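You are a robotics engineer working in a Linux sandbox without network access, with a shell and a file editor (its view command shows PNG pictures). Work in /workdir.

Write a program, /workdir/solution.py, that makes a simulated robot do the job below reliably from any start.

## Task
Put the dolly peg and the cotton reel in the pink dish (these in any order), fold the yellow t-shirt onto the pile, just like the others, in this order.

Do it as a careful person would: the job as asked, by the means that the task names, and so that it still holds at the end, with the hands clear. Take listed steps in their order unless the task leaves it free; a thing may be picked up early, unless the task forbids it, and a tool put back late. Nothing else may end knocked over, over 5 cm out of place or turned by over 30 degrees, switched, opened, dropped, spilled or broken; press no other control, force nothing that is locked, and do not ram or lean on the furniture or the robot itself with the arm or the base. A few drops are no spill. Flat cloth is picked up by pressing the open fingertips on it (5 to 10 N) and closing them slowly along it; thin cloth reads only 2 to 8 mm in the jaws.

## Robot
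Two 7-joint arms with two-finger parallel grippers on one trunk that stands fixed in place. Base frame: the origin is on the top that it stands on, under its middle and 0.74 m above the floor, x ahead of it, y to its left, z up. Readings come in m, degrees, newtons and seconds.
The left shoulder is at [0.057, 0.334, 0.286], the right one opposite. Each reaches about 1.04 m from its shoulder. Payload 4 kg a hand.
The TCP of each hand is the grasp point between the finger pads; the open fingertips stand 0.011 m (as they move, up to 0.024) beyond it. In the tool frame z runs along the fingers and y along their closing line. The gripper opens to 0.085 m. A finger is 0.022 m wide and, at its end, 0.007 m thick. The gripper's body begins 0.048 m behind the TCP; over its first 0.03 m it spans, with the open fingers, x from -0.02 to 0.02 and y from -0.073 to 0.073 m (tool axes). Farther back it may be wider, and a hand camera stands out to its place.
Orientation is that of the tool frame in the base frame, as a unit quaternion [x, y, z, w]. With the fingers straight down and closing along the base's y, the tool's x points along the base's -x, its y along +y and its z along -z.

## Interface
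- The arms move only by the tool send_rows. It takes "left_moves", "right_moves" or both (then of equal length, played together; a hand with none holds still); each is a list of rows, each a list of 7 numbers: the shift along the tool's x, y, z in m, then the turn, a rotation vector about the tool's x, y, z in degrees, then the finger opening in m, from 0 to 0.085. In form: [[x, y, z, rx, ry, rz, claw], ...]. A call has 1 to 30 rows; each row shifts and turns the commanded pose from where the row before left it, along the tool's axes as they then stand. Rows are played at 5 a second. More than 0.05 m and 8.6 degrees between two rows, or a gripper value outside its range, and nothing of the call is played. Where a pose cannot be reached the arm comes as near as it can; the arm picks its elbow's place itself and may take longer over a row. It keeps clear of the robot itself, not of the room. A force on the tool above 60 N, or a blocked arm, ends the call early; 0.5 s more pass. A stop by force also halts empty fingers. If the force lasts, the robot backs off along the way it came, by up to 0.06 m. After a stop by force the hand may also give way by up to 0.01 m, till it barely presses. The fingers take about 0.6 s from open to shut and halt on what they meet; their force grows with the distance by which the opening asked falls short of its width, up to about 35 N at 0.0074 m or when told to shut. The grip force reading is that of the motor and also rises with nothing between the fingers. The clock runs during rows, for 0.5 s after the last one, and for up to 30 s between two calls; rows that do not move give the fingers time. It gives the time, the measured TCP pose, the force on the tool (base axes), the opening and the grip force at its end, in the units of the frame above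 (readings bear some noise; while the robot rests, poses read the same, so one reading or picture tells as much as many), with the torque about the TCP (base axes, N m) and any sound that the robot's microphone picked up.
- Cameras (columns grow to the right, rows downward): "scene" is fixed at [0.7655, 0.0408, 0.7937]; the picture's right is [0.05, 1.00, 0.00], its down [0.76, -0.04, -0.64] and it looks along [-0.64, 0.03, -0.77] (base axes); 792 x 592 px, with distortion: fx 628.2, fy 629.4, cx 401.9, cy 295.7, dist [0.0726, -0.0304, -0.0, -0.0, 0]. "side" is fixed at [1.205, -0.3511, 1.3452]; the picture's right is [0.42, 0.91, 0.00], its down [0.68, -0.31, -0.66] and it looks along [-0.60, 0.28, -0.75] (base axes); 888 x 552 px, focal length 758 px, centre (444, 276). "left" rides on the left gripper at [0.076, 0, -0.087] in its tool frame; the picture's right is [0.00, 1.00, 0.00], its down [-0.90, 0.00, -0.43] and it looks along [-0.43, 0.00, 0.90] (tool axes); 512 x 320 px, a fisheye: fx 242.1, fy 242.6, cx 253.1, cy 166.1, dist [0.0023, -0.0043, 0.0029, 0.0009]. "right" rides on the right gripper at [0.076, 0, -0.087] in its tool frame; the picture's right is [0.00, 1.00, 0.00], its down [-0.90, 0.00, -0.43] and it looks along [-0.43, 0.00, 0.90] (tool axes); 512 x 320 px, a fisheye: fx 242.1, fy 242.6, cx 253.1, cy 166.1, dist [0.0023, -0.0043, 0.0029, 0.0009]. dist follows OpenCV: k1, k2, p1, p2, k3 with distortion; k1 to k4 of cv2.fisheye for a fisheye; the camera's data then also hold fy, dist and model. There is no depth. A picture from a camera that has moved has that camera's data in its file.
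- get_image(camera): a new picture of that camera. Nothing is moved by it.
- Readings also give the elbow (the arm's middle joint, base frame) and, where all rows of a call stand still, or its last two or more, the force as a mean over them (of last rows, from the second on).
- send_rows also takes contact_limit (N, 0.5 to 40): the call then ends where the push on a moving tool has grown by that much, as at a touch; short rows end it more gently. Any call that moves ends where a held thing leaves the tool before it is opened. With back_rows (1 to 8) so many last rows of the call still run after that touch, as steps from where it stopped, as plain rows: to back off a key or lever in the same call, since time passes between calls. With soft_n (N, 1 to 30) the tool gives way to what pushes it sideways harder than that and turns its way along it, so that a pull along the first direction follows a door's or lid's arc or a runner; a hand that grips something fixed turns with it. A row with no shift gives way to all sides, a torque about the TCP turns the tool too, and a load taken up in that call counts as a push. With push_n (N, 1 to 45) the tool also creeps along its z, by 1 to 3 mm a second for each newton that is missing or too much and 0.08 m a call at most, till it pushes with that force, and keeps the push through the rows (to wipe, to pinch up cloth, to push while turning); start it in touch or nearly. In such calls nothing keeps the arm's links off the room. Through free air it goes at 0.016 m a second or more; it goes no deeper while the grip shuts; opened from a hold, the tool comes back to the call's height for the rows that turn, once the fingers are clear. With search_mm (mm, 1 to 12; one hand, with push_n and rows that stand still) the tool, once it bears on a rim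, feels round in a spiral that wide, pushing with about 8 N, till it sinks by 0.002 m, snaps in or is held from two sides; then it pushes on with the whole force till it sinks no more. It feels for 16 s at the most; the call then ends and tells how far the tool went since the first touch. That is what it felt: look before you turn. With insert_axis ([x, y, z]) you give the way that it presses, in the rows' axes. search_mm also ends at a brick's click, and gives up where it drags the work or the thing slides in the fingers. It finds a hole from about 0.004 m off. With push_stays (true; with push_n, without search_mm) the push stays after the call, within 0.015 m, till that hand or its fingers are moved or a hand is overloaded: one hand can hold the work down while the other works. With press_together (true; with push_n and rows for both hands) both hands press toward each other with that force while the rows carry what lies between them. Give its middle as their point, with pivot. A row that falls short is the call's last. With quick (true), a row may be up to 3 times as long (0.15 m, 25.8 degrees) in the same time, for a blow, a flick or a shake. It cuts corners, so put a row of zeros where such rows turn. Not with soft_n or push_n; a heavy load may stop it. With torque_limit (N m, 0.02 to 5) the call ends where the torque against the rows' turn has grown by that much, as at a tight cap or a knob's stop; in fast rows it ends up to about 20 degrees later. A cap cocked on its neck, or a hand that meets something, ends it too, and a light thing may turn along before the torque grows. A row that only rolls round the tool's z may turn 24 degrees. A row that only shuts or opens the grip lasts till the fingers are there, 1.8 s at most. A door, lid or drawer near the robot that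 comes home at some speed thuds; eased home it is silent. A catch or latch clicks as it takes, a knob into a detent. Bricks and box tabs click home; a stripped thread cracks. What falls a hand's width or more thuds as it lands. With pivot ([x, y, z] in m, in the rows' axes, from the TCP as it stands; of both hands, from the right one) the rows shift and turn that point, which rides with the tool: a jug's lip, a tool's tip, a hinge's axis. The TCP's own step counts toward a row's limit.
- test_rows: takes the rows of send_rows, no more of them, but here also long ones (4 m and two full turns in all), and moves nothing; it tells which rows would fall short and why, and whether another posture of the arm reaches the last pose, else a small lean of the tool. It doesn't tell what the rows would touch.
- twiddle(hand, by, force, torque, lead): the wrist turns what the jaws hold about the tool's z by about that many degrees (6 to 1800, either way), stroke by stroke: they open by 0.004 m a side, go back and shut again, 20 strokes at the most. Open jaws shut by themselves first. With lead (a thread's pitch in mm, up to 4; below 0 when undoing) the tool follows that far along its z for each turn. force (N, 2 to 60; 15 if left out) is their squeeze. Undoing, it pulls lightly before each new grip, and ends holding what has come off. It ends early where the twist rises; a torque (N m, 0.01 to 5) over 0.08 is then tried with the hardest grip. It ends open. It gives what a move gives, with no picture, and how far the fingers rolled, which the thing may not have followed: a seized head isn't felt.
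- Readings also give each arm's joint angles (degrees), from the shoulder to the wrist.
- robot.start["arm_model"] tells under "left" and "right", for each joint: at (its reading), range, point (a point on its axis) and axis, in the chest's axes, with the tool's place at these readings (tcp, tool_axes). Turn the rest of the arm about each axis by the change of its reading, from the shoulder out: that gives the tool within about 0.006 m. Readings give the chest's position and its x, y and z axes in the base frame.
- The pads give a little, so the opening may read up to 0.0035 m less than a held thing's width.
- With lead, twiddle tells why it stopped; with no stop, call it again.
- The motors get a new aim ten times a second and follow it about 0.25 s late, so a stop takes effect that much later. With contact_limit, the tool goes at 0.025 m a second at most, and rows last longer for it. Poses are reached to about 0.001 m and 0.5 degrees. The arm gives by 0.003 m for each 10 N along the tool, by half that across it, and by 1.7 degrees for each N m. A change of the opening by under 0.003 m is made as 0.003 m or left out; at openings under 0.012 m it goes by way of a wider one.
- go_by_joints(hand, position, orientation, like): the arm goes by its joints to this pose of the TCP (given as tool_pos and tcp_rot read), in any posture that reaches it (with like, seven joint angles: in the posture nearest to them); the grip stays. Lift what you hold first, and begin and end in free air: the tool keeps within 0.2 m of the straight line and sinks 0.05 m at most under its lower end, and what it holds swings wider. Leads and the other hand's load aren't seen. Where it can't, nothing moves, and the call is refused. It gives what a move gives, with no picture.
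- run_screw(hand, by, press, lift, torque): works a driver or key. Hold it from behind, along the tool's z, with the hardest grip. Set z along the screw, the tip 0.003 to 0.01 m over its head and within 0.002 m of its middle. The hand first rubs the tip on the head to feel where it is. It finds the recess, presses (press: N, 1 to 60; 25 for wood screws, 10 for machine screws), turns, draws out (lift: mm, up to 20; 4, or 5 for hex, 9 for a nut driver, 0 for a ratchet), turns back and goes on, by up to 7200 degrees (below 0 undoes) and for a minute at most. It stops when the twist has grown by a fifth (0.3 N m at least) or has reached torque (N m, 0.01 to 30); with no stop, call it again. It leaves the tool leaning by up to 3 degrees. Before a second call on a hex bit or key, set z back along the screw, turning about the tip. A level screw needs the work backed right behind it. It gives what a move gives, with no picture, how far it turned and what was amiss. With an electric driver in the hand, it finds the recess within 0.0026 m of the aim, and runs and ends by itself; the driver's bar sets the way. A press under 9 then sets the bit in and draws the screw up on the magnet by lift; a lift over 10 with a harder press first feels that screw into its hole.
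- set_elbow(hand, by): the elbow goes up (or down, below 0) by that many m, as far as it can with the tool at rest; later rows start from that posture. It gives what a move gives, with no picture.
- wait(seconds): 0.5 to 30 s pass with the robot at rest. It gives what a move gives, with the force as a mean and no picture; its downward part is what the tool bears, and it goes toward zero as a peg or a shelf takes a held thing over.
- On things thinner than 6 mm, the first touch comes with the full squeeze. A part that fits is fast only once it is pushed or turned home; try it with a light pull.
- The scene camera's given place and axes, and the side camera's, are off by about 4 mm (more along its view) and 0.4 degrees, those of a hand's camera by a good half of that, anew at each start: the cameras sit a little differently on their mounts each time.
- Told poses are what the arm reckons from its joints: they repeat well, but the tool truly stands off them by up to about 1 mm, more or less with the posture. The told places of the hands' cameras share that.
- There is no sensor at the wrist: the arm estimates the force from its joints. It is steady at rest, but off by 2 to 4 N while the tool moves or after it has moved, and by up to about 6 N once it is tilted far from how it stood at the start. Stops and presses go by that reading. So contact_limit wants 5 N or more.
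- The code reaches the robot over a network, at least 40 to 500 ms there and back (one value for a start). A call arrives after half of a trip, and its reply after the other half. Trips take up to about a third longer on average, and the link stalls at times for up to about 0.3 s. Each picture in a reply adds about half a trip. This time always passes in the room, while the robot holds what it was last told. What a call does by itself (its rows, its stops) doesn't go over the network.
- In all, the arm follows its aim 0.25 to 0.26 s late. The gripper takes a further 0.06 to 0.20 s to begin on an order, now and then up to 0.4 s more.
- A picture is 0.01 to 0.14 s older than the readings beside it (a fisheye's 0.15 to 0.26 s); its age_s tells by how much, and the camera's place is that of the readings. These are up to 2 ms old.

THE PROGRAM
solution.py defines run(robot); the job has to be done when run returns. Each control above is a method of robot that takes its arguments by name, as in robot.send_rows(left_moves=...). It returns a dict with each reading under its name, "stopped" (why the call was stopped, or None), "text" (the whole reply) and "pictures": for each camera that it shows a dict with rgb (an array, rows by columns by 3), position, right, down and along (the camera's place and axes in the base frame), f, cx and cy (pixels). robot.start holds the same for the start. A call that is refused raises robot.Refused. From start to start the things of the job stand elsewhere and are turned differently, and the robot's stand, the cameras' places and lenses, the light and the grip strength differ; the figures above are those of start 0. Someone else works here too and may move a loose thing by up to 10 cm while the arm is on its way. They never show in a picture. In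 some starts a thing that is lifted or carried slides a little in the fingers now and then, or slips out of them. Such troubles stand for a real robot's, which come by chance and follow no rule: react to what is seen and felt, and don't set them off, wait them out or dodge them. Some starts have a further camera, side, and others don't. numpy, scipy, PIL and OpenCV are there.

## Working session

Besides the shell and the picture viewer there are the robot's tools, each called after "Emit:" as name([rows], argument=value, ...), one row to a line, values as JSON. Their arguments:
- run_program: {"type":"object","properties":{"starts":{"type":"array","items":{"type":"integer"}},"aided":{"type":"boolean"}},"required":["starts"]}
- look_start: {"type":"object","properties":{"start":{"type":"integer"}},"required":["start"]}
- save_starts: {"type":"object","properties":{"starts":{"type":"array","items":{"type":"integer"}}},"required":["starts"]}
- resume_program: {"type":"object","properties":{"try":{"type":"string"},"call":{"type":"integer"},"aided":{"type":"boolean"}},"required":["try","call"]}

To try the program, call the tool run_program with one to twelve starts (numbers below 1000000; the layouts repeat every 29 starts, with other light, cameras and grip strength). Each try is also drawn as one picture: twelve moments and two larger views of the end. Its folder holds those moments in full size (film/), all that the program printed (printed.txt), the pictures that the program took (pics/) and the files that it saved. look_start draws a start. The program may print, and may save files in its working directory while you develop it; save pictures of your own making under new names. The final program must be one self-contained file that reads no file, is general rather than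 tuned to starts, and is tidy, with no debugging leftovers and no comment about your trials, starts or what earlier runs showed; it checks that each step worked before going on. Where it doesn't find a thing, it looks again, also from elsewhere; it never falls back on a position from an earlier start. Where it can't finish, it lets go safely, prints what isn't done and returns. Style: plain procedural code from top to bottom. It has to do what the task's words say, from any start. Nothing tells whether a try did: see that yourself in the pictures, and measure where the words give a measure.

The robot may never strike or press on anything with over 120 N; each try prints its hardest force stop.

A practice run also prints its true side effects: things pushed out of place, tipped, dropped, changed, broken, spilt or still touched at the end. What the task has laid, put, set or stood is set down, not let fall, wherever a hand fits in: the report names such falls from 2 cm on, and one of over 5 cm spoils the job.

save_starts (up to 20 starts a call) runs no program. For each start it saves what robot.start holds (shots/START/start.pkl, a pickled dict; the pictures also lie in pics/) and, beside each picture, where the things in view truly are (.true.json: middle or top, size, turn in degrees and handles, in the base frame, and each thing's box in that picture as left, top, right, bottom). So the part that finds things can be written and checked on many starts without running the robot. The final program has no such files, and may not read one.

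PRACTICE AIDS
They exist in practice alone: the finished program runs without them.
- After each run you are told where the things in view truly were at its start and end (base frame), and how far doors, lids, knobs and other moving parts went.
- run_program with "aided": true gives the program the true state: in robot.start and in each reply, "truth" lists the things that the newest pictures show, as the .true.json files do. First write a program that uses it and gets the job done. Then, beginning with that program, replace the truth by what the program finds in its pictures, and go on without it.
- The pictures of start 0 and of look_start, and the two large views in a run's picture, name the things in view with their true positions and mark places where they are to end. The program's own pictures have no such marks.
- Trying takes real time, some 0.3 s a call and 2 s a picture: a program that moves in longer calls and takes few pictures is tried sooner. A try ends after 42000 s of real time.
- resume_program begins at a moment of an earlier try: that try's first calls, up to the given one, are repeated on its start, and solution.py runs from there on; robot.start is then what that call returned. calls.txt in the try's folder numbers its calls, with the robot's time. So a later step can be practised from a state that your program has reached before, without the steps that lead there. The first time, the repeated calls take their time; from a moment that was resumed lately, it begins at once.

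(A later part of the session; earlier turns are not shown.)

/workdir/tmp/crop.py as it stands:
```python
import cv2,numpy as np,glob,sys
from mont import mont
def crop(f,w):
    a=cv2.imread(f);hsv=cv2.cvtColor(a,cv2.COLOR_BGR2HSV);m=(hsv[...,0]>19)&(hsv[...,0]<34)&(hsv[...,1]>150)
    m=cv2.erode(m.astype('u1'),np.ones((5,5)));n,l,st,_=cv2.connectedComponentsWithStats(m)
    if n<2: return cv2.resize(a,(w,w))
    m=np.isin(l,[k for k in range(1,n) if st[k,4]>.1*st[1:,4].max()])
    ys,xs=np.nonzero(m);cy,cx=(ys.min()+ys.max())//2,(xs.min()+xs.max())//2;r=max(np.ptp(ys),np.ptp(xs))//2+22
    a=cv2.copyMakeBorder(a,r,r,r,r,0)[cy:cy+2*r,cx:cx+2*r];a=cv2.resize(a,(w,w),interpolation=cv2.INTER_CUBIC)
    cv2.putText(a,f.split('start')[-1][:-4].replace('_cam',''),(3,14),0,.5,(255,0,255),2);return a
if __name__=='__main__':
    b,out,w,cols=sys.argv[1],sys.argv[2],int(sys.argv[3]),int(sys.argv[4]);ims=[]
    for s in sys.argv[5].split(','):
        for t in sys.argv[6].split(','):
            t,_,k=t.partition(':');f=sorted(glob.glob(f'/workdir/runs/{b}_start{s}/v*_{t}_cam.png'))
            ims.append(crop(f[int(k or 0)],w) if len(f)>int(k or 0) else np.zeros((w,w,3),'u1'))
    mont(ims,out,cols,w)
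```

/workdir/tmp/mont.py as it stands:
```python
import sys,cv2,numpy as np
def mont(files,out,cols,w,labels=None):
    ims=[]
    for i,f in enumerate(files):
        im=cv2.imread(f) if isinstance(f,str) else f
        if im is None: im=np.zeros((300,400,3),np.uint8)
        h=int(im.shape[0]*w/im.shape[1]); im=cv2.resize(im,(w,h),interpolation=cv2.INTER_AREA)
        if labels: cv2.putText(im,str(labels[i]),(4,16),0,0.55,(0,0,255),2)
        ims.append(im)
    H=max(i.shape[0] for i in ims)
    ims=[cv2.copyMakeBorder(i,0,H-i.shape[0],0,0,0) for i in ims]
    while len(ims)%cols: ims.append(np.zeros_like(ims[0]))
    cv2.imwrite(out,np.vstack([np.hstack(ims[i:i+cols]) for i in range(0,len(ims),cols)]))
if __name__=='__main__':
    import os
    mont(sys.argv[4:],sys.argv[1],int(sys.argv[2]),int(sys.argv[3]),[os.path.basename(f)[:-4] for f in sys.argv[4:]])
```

```bash
cd /workdir; ls runs/012_start0/v*; grep -n "SHOW" runs/012_start0/log.txt | cut -c1-330; tail -60 runs/012_start0/log.txt | cut -c1-220
```

```text
runs/012_start0/v01_look_cam.png
runs/012_start0/v01_look_top.png
runs/012_start0/v02_trail_cam.png
runs/012_start0/v02_trail_top.png
runs/012_start0/v03_look_cam.png
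runs/012_start0/v03_look_top.png
runs/012_start0/v04_trail_cam.png
runs/012_start0/v04_trail_top.png
runs/012_start0/v05_look_cam.png
runs/012_start0/v05_look_top.png
runs/012_start0/v06_hang_cam.png
runs/012_start0/v07_laid_cam.png
runs/012_start0/v08_look_cam.png
runs/012_start0/v08_look_top.png
runs/012_start0/v09_strip_cam.png
runs/012_start0/v09_strip_top.png
runs/012_start0/v10_packet_cam.png
runs/012_start0/v10_packet_top.png
runs/012_start0/v11_failed_cam.png
145:SHOW look 0.53 0.28 0 0.000 0.000 {'centre': [0.195, 0.216, 0.03], 'own_corners': [[0.231, 0.226, 0.002], [0.255, 0.173, 0.002], [0.25, 0.214, 0.023], [0.167, 0.197, 0.001]], 'neck': [0.203, 0.144, 0.003], 'lies_open': 0.21, 'top_z': 0.078}
161:SHOW trail {'centre': [0.278, 0.119, 0.021], 'own_corners': [[0.271, 0.024, 0.002], [0.357, 0.133, 0.001], [0.317, 0.267, 0.041], [0.174, -0.06, 0.007]], 'neck': [0.37, 0.084, 0.002], 'lies_open': 0.33, 'top_z': 0.068}
191:SHOW look 0.58 0.66 0 0.149 0.020 {'centre': [0.245, 0.077, 0.009], 'own_corners': [[0.455, 0.016, 0.002], [0.352, 0.256, 0.004], [0.172, 0.194, 0.025], [0.154, -0.15, 0.006]], 'neck': [0.289, 0.041, 0.006], 'lies_open': 0.59, 'top_z': 0.043}
205:SHOW trail {'centre': [0.355, 0.043, 0.02], 'own_corners': [[0.321, -0.041, 0.017], [0.409, -0.166, 0.008], [0.372, -0.069, 0.002], [0.314, 0.259, 0.043]], 'neck': [0.389, 0.083, 0.002], 'lies_open': 0.33, 'top_z': 0.067}
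235:SHOW look 0.67 0.66 1 0.243 -0.053 {'centre': [0.279, 0.022, 0.007], 'own_corners': [[0.323, -0.056, 0.002], [0.163, -0.193, 0.015], [0.486, -0.084, 0.009], [0.159, 0.231, 0.015]], 'neck': [0.394, 0.156, 0.002], 'lies_open': 0.67, 'top_z': 0.037}
248:SHOW hang {'centre': [0.594, 0.02, 0.088], 'own_corners': [[0.569, -0.207, -0.015], [0.597, -0.174, 0.217], [0.591, 0.158, 0.301], [0.593, 0.088, -0.169]], 'neck': [0.603, 0.201, 0.067], 'lies_open': 0.14, 'top_z': 0.313}
253:SHOW laid {'centre': [0.257, 0.013, 0.006], 'own_corners': [[0.358, -0.234, 0.002], [0.154, -0.174, 0.022], [0.072, 0.157, 0.03], [0.513, 0.08, -0.005]], 'neck': [0.28, 0.2, 0.002], 'lies_open': 0.87, 'top_z': 0.042}
272:SHOW look 0.65 0.89 0 0.104 0.054 {'centre': [0.285, 0.013, 0.006], 'own_corners': [[0.36, -0.233, 0.002], [0.216, -0.175, 0.008], [0.302, 0.148, 0.01], [0.513, 0.08, -0.006]], 'neck': [0.286, 0.204, 0.002], 'lies_open': 0.72, 'top_z': 0.041}
299:SHOW strip 0.207 0.415 0.97 {'centre': [0.306, 0.006, 0.008], 'own_corners': [[0.426, -0.231, 0.003], [0.276, -0.187, 0.008], [0.326, 0.138, 0.008], [0.35, 0.062, 0.018]], 'neck': [0.311, 0.197, 0.002], 'lies_open': 0.59, 'top_z': 0.045}
326:SHOW packet 0.205 0.225 0.99 {'centre': [0.304, 0.07, 0.013], 'own_corners': [[0.381, 0.122, 0.03], [0.272, 0.108, 0.02], [0.326, 0.139, 0.007], [0.356, 0.074, 0.021]], 'neck': [0.311, 0.198, 0.002], 'lies_open': 0.34, 'top_z': 0.047}
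341:SHOW failed {'centre': [0.304, 0.07, 0.013], 'own_corners': [[0.381, 0.122, 0.03], [0.272, 0.108, 0.02], [0.326, 0.139, 0.007], [0.356, 0.074, 0.021]], 'neck': [0.311, 0.198, 0.002], 'lies_open': 0.34, 'top_z': 0.047}
      r [0.4077, -0.216, 0.0392] F[0.1, -0.2, -0.1] o0.0029 g35.1 q[41, 37, 33, 122, -39, 31, 109]
139 t=289.4 real=6305 let_go/put_down/fold_sides {'left_moves': 1, 'right_moves': 1}
      l [0.3168, 0.1019, 0.0388] F[0.1, 0.3, 2.1] o0.0304 g0.1 q[17, 38, -34, 125, 45, 30, 6]
      r [0.408, -0.2159, 0.0379] F[0.9, -0.5, -0.2] o0.0301 g0.1 q[41, 37, 32, 122, -39, 31, 109]
140 t=290.6 real=6346 let_go/put_down/fold_sides {'left_moves': 3, 'right_moves': 3}
      l [0.3162, 0.1009, 0.1492] F[-0.6, 0.1, 0.4] o0.0304 g0.1 q[3, 26, -52, 118, 28, 48, 20]
      r [0.407, -0.2166, 0.1488] F[-0.5, -0.2, -0.2] o0.0301 g0.0 q[52, 24, 46, 117, -24, 48, 96]
STEP fold_sides True
141 t=294.1 real=6359 look_over/fold_in_half/shirt {'right_moves': 13, 'left_moves': 13}
      l [0.3818, 0.3806, 0.3826] F[-0.2, 0.0, 0.3] o0.0 g25.5 q[-38, 3, -31, 90, 2, 88, 0]
      r [0.342, 0.0093, 0.4033] F[-0.2, -0.5, -1.0] o0.0 g28.5 q[85, 22, 57, 69, -19, 98, 18]
142 t=0.0 real=6362 take_picture/look_over/fold_in_half/shirt {'camera': 'right'}
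143 t=296.3 real=6370 look_over/fold_in_half/shirt {'right_moves': 2, 'left_moves': 2}
      l [0.3791, 0.3003, 0.3844] F[0.1, 1.0, 2.6] o0.0 g25.2 q[-30, 2, -37, 91, 1, 88, -9]
      r [0.2961, -0.0668, 0.4023] F[-0.6, 0.0, 0.0] o0.0 g27.9 q[100, 7, 60, 85, -6, 92, 9]
144 t=0.0 real=6372 take_picture/look_over/fold_in_half/shirt {'camera': 'right'}
145 t=0.0 real=6375 show/fold_in_half/shirt {'camera': 'side'}
SHOW strip 0.207 0.415 0.97 {'centre': [0.306, 0.006, 0.008], 'own_corners': [[0.426, -0.231, 0.003], [0.276, -0.187, 0.008], [0.326, 0.138, 0.008], [0.35, 0.062, 0.018]], 'neck': [0.311, 0.197, 0.002], 'lies_open': 0.59
pair 0.22 left [ 0.253 -0.196  0.012 -3.108  0.07   0.002] -> [ 0.232  0.134  0.028 -3.108] right [ 0.397 -0.209  0.012  0.034  0.     0.   ] -> [0.376 0.139 0.028 0.034]
146 t=304.1 real=6415 pinch/fold_in_half/shirt {'left_moves': 30, 'right_moves': 30}
      l [0.2492, -0.1952, 0.0372] F[-0.4, 0.5, 1.8] o0.04 g0.1 q[45, 64, -56, 82, 60, 66, 66]
      r [0.3964, -0.2115, 0.0372] F[-0.8, 0.5, 0.2] o0.04 g0.0 q[52, 41, 46, 124, -51, 37, 33]
147 t=315.6 real=6993 pinch/fold_in_half/shirt {'left_moves': 4, 'right_moves': 4, 'push_n': 8}
      l [0.25, -0.1955, 0.0285] F[0.0, 2.3, 7.7] o0.0019 g12.4 q[45, 65, -56, 81, 60, 66, 66]
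      r [0.3971, -0.2115, 0.0267] F[-0.1, -0.4, 7.9] o0.0029 g5.4 q[50, 42, 44, 124, -53, 35, 35]
148 t=323.7 real=7443 carry/fold_in_half/shirt {'left_moves': 14, 'right_moves': 14}
      l [0.2333, 0.1324, 0.047] F[-0.2, 0.5, 1.9] o0.0019 g12.3 q[37, 29, -15, 136, 20, 21, 109]
      r [0.3783, 0.1365, 0.0489] F[-0.5, -0.5, 0.5] o0.0013 g35.3 q[73, 55, 41, 82, -48, 62, -16]
STEP fold_in_half True
149 t=325.9 real=7569 let_go/put_down/shirt {'left_moves': 1, 'right_moves': 1}
      l [0.2334, 0.1312, 0.0466] F[0.2, 1.0, 1.7] o0.0301 g0.0 q[38, 29, -15, 136, 20, 21, 108]
      r [0.378, 0.1362, 0.0485] F[-0.3, -0.1, 0.1] o0.0304 g0.1 q[73, 55, 41, 82, -48, 62, -16]
150 t=327.2 real=7618 let_go/put_down/shirt {'left_moves': 3, 'right_moves': 3}
      l [0.2347, 0.1291, 0.1571] F[-0.1, 0.0, 0.4] o0.0301 g0.1 q[27, 12, -26, 127, 8, 46, 121]
      r [0.3823, 0.1319, 0.1592] F[-0.6, 0.8, -0.9] o0.0304 g0.0 q[74, 47, 46, 76, -42, 74, -22]
151 t=332.3 real=7640 look_over/put_on_pile/shirt {'left_moves': 18, 'right_moves': 18}
      l [0.312, 0.087, 0.3236] F[0.0, 0.0, 0.5] o0.0 g28.4 q[34, 7, -11, 96, 1, 77, -1]
      r [0.3803, -0.2588, 0.3836] F[0.3, -0.4, 0.3] o0.0 g25.9 q[75, 1, 65, 92, -1, 88, -10]
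152 t=0.0 real=7643 take_picture/look_over/put_on_pile/shirt {'camera': 'left'}
153 t=334.5 real=7650 look_over/put_on_pile/shirt {'left_moves': 2, 'right_moves': 2}
      l [0.2605, 0.1318, 0.3247] F[-0.9, 1.3, 1.7] o0.0 g28.1 q[33, -3, -11, 106, 0, 77, 2]
      r [0.3803, -0.2606, 0.3842] F[0.6, 0.3, 0.7] o0.0 g25.6 q[75, 1, 65, 92, -1, 88, -10]
154 t=0.0 real=7652 take_picture/look_over/put_on_pile/shirt {'camera': 'left'}
155 t=0.0 real=7655 show/put_on_pile/shirt {'camera': 'side'}
SHOW packet 0.205 0.225 0.99 {'centre': [0.304, 0.07, 0.013], 'own_corners': [[0.381, 0.122, 0.03], [0.272, 0.108, 0.02], [0.326, 0.139, 0.007], [0.356, 0.074, 0.021]], 'neck': [0.311, 0.198, 0.002], 'lies_open': 0.34, '
transfer 0.12
156 t=337.4 real=7664 put_on_pile/shirt {'left_moves': 1, 'right_moves': 1}
      l [0.2605, 0.1318, 0.3247] F[-0.9, 1.4, 1.8] o0.0 g27.6 q[33, -3, -11, 106, 0, 77, 2]
      r [0.3797, -0.3014, 0.3838] F[0.4, -0.1, 0.5] o0.0 g25.8 q[72, -2, 66, 93, 1, 87, -8]
157 t=339.7 real=7672 pinch/put_on_pile/shirt {'left_moves': 8}
      l [0.3074, -0.0164, 0.0539] F[-0.4, 0.0, 2.1] o0.0496 g0.0 q[51, 37, -5, 109, 6, 34, -58]
158 t=341.9 real=7698 pinch/put_on_pile/shirt {'left_moves': 4, 'push_n': 8}
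      l [0.307, -0.0161, 0.0456] F[-0.8, 0.2, 2.7] o0.0 g27.6 q[51, 38, -5, 110, 6, 33, -58]
STEP put_on_pile False
159 t=343.2 real=7716 let_go/put_down/shirt {'left_moves': 1}
      l [0.307, -0.016, 0.0456] F[-0.8, 0.3, 2.7] o0.0301 g0.1 q[51, 38, -5, 110, 6, 33, -58]
160 t=344.5 real=7724 let_go/put_down/shirt {'left_moves': 3}
      l [0.3071, -0.0164, 0.157] F[0.3, -0.1, 1.5] o0.0301 g0.1 q[50, 26, -6, 104, 4, 51, -56]
161 t=0.0 real=7726 show/shirt {'camera': 'side'}
SHOW failed {'centre': [0.304, 0.07, 0.013], 'own_corners': [[0.381, 0.122, 0.03], [0.272, 0.108, 0.02], [0.326, 0.139, 0.007], [0.356, 0.074, 0.021]], 'neck': [0.311, 0.198, 0.002], 'lies_open': 0.34, 'top_z': 0.047}
```

```bash
cd /workdir; cat sim/cloth.py; cat sim/go2.py; cat sim/t2.py | head -60
```

```text
import numpy as np,cv2
from scipy.spatial import Delaunay,cKDTree
from jit import Jit
HALF=np.array([(0,.018),(.03,.013),(.05,0),(.146,.022),(.255,.076),(.215,.166),(.15,.14),(.15,.42)])
def _narrow():
    nc=0
    for k in range(nvt):
        i0=IVT[2*k];j=3*IVT[2*k+1];i1=IT[j];i2=IT[j+1];i3=IT[j+2]
        a=X[i1];e=X[i2]-a;f=X[i3]-a;p=X[i0]-a
        ee=dot(e,e);ef=dot(e,f);ff=dot(f,f);pe=dot(p,e);pf=dot(p,f);d=1./(ee*ff-ef*ef+1e-14)
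        s=(ff*pe-ef*pf)*d;t=(ee*pf-ef*pe)*d
        if s<-.05 or t<-.05 or s+t>1.05: continue
        r=p-e*s-f*t;l=sqrt(dot(r,r)+1e-14)
        if l<reach and nc<nmax:
            j=4*nc;IC[j]=i0;IC[j+1]=i1;IC[j+2]=i2;IC[j+3]=i3;CW[nc]=ex+ey*(s+t-1.)-ez*s-ew*t;CN[nc]=r/l;nc+=1
    for k in range(nee):
        j=2*IEE[2*k];i0=IE[j];i1=IE[j+1];j=2*IEE[2*k+1];i2=IE[j];i3=IE[j+1]
        e=X[i1]-X[i0];f=X[i3]-X[i2];p=X[i0]-X[i2]
        ee=dot(e,e);ef=dot(e,f);ff=dot(f,f);pe=dot(p,e);pf=dot(p,f)
        s=min(max((ef*pf-pe*ff)/(ee*ff-ef*ef+1e-13),0.),1.);t=(ef*s+pf)/ff
        if t<0. or t>1. or s<.001 or s>.999: continue
        r=p+e*s-f*t;l=sqrt(dot(r,r)+1e-14)
        if l<reach and nc<nmax:
            j=4*nc;IC[j]=i0;IC[j+1]=i1;IC[j+2]=i2;IC[j+3]=i3;CW[nc]=ex*(1.-s)+ey*s-ez*(1.-t)-ew*t;CN[nc]=r/l;nc+=1
def _step():
    for ks in range(nsub):
        for i in range(nv):
            P[i]=X[i];X[i]+=(V[i]*damp+g*W[i])*dt
        for k in range(ng):
            i=IG[k];X[i]=P[i]+GD[k]
        for k in range(nb):
            j=4*k;i0=IB[j];i1=IB[j+1];i2=IB[j+2];i3=IB[j+3];w=BK[k];a=lane(w,0);b=lane(w,1);c=lane(w,2);d=lane(w,3)
            r=X[i0]*a+X[i1]*b+X[i2]*c+X[i3]*d
            r=(r+(r-P[i0]*a-P[i1]*b-P[i2]*c-P[i3]*d)*bdamp)*BS[k]
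            X[i0]-=r*a*W[i0];X[i1]-=r*b*W[i1];X[i2]-=r*c*W[i2];X[i3]-=r*d*W[i3]
        for k in range(ne):
            i0=IE[2*k];i1=IE[2*k+1];r=X[i1]-X[i0];l=sqrt(dot(r,r)+1e-14);a=W[i0];b=W[i1]
            r=r*((l-EL[k])/(l*(a+b+soft)));X[i0]+=r*a;X[i1]-=r*b
        for k in range(nc):
            j=4*k;i0=IC[j];i1=IC[j+1];i2=IC[j+2];i3=IC[j+3];w=CW[k];a=lane(w,0);b=lane(w,1);c=lane(w,2);d=lane(w,3);m=CN[k]
            r=X[i0]*a+X[i1]*b+X[i2]*c+X[i3]*d;e=thick-dot(r,m)
            if e>0.:
                e=min(e,.0004);r=r-P[i0]*a-P[i1]*b-P[i2]*c-P[i3]*d;r=r-m*dot(r,m)
                r=(m*e-r*min(1.,muc*min(e,.00005)/sqrt(dot(r,r)+1e-16)))/(a*a*W[i0]+b*b*W[i1]+c*c*W[i2]+d*d*W[i3]+.05)
                X[i0]+=r*a*W[i0];X[i1]+=r*b*W[i1];X[i2]+=r*c*W[i2];X[i3]+=r*d*W[i3]
        for i in range(nv):
            x=X[i]
            if lane(x,2)<.06 and W[i]>0.:
                for k in range(nbox):
                    j=4*k;u=BOX[j+1];v=BOX[j+2];r=x-BOX[j];r=ex*dot(r,u)+ey*dot(r,v)+ez*dot(r,ez);h=BOX[j+3]
                    r=r-min(max(r,-h),h);l=sqrt(dot(r,r)+1e-16);e=.012-l
                    if e>0.:
                        m=(u*lane(r,0)+v*lane(r,1)+ez*lane(r,2))/l;r=x-P[i];r=r-m*dot(r,m)
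                        x=x+m*e-r*min(1.,mut*e/sqrt(dot(r,r)+1e-16))
                X[i]=x
            V[i]=(x-P[i])/dt
def v4(a): a=np.asarray(a,'f4');o=np.zeros((len(a),4),'f4');o[:,:a.shape[1]]=a;return o
def b4(a): return np.repeat(np.asarray(a,'f4')[:,None],4,1)
class Cloth:
    def __init__(s,c=.017,mut=.5,muc=.6,h=.015):
        poly=np.r_[HALF,HALF[:0:-1]*[-1,1]];B=[]
        for a,b in zip(poly,np.roll(poly,-1,0)):
            n=max(1,round(np.linalg.norm(b-a)/h));B+=[a+(b-a)*k/n for k in range(n)]
        pf=poly.astype('f4');ins=lambda p:cv2.pointPolygonTest(pf*1000,(float(p[0]*1000),float(p[1]*1000)),True)/1000
        G=[(x+h/2*(j%2),y) for j,y in enumerate(np.arange(.42,0,-h*.866)) for x in np.arange(-.3,.3,h)]
        U=np.array(B+[p for p in G if ins(p)>.55*h]);T=Delaunay(U).simplices
        ar=lambda T:((U[T[:,1]]-U[T[:,0]])[:,0]*(U[T[:,2]]-U[T[:,0]])[:,1]-(U[T[:,1]]-U[T[:,0]])[:,1]*(U[T[:,2]]-U[T[:,0]])[:,0])/2
        T=T[np.array([ins(U[t].mean(0))>1e-3 for t in T])&(abs(ar(T))>1e-6)];T=np.where((ar(T)<0)[:,None],T[:,::-1],T)
        D={}
        for t in T:
            for k in range(3): D.setdefault(tuple(sorted((t[k],t[(k+1)%3]))),[]).append(t[(k+2)%3])
        keys=list(D);np.random.RandomState(0).shuffle(keys)
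        E=np.array(keys,'i8');IB=np.array([[*e,*D[e]] for e in keys if len(D[e])==2],'i8');K=[];Sg=[];s.dt=dt=.001
        cot=lambda a,b:a@b/abs(a[0]*b[1]-a[1]*b[0]);A0=abs(ar(T)).sum()/len(U)
        for q in IB:
            x=U[q];e0,e1,e2,e3,e4=x[1]-x[0],x[2]-x[0],x[3]-x[0],x[2]-x[1],x[3]-x[1]
            c1,c2,c3,c4=cot(e0,e1),cot(e0,e2),cot(-e0,e3),cot(-e0,e4);k=np.array([c3+c4,c1+c2,-c1-c3,-c2-c4])
            A=(abs(e0[0]*e1[1]-e0[1]*e1[0])+abs(e0[0]*e2[1]-e0[1]*e2[0]))/2;st=c**3*9.81/A/A0*dt*dt
            K.append(k);Sg.append(st/(1+st*k@k*9))
        s.U,s.T,s.E=U,np.ascontiguousarray(T,'i8'),E;n=len(U)
        s.X=v4(np.c_[U,np.full(n,.002)]);s.V=s.X*0;s.W=b4(np.ones(n));s.n=n
        far=lambda A,B:np.linalg.norm(A[:,None]-B[None],axis=2)
        s.okvt=far(U,U[T].mean(1))>.024;M=U[E].mean(1);s.okee=far(M,M)>.025
        nm=40000;com=dict(X=s.X,V=s.V,W=s.W,P=s.X*0,IT=s.T,IE=E,IC=np.zeros(4*nm,'i8'),CW=np.zeros((nm,4),'f4'),CN=np.zeros((nm,4),'f4'),nmax=nm,ex=[1,0,0,0],ey=[0,1,0,0],ez=[0,0,1,0],ew=[0,0,0,1],
          nv=n,ne=len(E),nb=len(IB),IB=IB,BK=v4(K),BS=b4(Sg),EL=b4(np.linalg.norm(U[E[:,0]]-U[E[:,1]],axis=1)),dt=dt,g=[0,0,-9.81*dt,0],damp=.996,bdamp=8.,soft=.1,thick=.0036,reach=.0065,mut=mut,muc=muc,nsub=4,ng=0)
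        s.nar,s.stp=Jit(_narrow),Jit(_step);s.nar.set(**com);s.stp.set(**com);s.ref=None
    def boxes(s,L):
        o=[]
        for c,half,yaw in L: a=np.radians(yaw);o+=[c,[np.cos(a),np.sin(a),0],[-np.sin(a),np.cos(a),0],np.maximum(np.array(half)-.01,0)]
        s.stp.set(BOX=v4(o),nbox=len(L))
    def advance(s,n,ids=(),target=None):
        ids=np.array(ids,'i8');s.W[:]=1;s.W[ids]=0
        s.stp.set(ng=len(ids),IG=ids,GD=v4((target-s.X[ids,:3])/(4*n)) if len(ids) else v4(np.zeros((1,3))))
        for k in range(n):
            X=s.X[:,:3]
            d=None if s.ref is None else X-s.ref
            if d is None or abs(d-(d.max(0)+d.min(0))/2).max()>.003:
                s.ref=X.copy();m=cKDTree(X).sparse_distance_matrix(cKDTree(X[s.T].mean(1)),.0155,output_type='ndarray')
                vt=np.c_[m['i'],m['j']];vt=np.ascontiguousarray(vt[s.okvt[vt[:,0],vt[:,1]]],'i8')
                ee=cKDTree(X[s.E].mean(1)).query_pairs(.015,output_type='ndarray');ee=np.ascontiguousarray(ee[s.okee[ee[:,0],ee[:,1]]],'i8')
                s.nar.set(IVT=vt,nvt=len(vt),IEE=ee,nee=len(ee))
            s.nar();s.stp(nc=s.nar.get('nc'))
    def at(s,u,v): return int(np.argmin(np.linalg.norm(s.U-[u,v],axis=1)))
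def draw(c,size=400,centre=None,view=(0,0,1),scale=650):
    X=c.X[:,:3].astype(float);z=np.array(view,float);z/=np.linalg.norm(z);r=np.array([0,1,0.]) if abs(z[1])<.9 else np.array([1,0,0.]);r-=z*(r@z);r/=np.linalg.norm(r);d=np.cross(r,z)
    X0=X-(X.mean(0) if centre is None else centre);uv=np.c_[X0@r,X0@d]*scale+size/2;im=np.full((size,size,3),210,'u1')
    N=np.cross(X[c.T[:,1]]-X[c.T[:,0]],X[c.T[:,2]]-X[c.T[:,0]]);N/=np.linalg.norm(N,axis=1)[:,None];f=N@z;L=abs(N@(z+.5*r-.3*d))/1.15
    for t in np.argsort((X@z)[c.T].mean(1)): cv2.fillConvexPoly(im,(uv[c.T[t]]*16).astype('i4'),tuple(map(float,np.array((20,190,230) if f[t]>0 else (20,140,230))*(.35+.65*L[t]))),8,4)
    return im
import sys,os
from mock import *
from mont import mont
n=int(sys.argv[1])
d=f'/workdir/tmp/mock/x_start{n}';os.makedirs(d,exist_ok=True);os.chdir(d);os.system('rm -f *')
G={};exec(compile(open('/workdir/solution.py').read(),'/workdir/solution.py','exec'),G);now=G['now']
m=Mock(n,c=float(os.environ.get('C',.024)));t=time.time()
for k in('dolly peg','cotton reel','pink dish'): m.L.pop(k,None)
def _run(robot):
    G['begin'](robot);G['survey'](robot);p=G['find_pile'](robot);now['pile']=(p[0],np.pi*(n%29 in(10,11))+G['wrap'](p[1],np.pi));G['choose_work_place']()
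    sg=G['SIDE'][now['hands'][0]];x,y=now['work'];m.flat(np.array([x,y+sg*.21]),-sg*90,int(os.environ.get('UP',1)));U=m.cl.U
    X=m.cl.X;k=X[:,0]<x-.09;X[k,0]=2*(x-.09)-X[k,0];X[k,2]=.012;m.cl.advance(300)
    now['pictures']=[G['take_picture'](robot,h) for h in HANDS]
    G['shirt'](robot)
G['_run']=_run;G['run'](m);print('sim %.0f real %.0f calls %d'%(m.t,time.time()-t,m.calls))
if m.film: mont(m.film[-48:],'film.png',8,250)
from mock import *
from mont import mont
exec(open('/workdir/tmp/lib0.py').read())
import lib0
def tips(robot,**kw):
    go(robot,**{h:([(np.array(p)+[0,0,.024],hd,g) for p,hd,g in W] if h in HANDS else W) for h,W in kw.items()})
def pin(robot,w=.04,**kw):
    tips(robot,**{h:[([*p,.05],hd,w),([*p,.006],hd,w)] for h,(p,hd) in kw.items()})
    note(robot.send_rows(**{h+'_moves':[[0]*6+[g] for g in (w,w/2,0)] for h in kw},push_n=8))
    for h in kw: S['g'][h]=0
def arc(a,b,hgt,n=6,z=.012):
    a,b=np.array(a),np.array(b);return [[*(a+(b-a)*(1-np.cos(t))/2),z*t/np.pi+.003+hgt*np.sin(t)] for t in np.linspace(0,np.pi,n+1)[1:]]
def letgo(robot,hs):
    go(robot,**{h:[(None,None,.03)] for h in hs});go(robot,**{h:[(pose(h)[0]+[0,0,.1],None,None)] for h in hs})
if __name__=='__main__':
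  F=[]
  for c in (.013,.017):
    m=Mock(0,c=c);m.flat([.3,-.2],90);init(m);load_model(m.start)
    jump(m,'left',[.4,.2,.2],ori(0));jump(m,'right',[.4,-.2,.2],ori(0));m.frame()
    at=lambda u,v:np.array([.3+u,-.2+v])
    for sg in(-1,1):
        a,b=at(sg*.14,.405),at(sg*.235,.09)
        pin(m,left=(a,0),right=(b,0))
        tips(m,left=[(p,0,0) for p in arc(a,at(sg*.02,.405),.05)],right=[(p,0,0) for p in arc(b,at(-sg*.05,.09),.12)]);letgo(m,HANDS)
    go(m,right=[([.3,-.35,.3],0,None)])
    a=at(0,.395);pin(m,left=(a,90));tips(m,left=[(p,90,0) for p in arc(a,at(0,.035),.15,z=.03)]);letgo(m,['left'])
    a=at(0,.045);pin(m,left=(a,90))
    tips(m,left=[([*at(0,.09),.12],90,0),([*at(0,.2),.26],60,0),([.39,.3,.34],0,0),([.39,.537,.33],0,0)])
    tips(m,left=[([.39,.537,.24],0,0),([.33,.537,.21],0,0),([.25,.537,.15],0,0),([.18,.537,.07],0,0)]);letgo(m,['left']);m.wait(1);m.film.append(m.view(el=89,f=900))
    f=m.film;F+=[f[i] for i in (2,3,5,8,10,14,16,19,-4,-1)]
  mont(F,'/workdir/tmp/a.png',5,400)
```

```bash
cd /workdir/tmp; python - <<'E'
from crop import crop
from mont import mont
import cv2
d='/workdir/runs/012_start0/'
ims=[crop(d+f'{n}_cam.png',420) for n in ('v07_laid','v08_look','v09_strip','v10_packet')]
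for n in ('v05_look','v08_look','v09_strip','v10_packet'):
    a=cv2.imread(d+n+'_top.png');m=int(a.shape[0]*.15);ims.append(cv2.resize(a[m:-m,m:-m],(420,420)))
mont(ims,'a.png',4,420)
E
```

```text
(no output)
```

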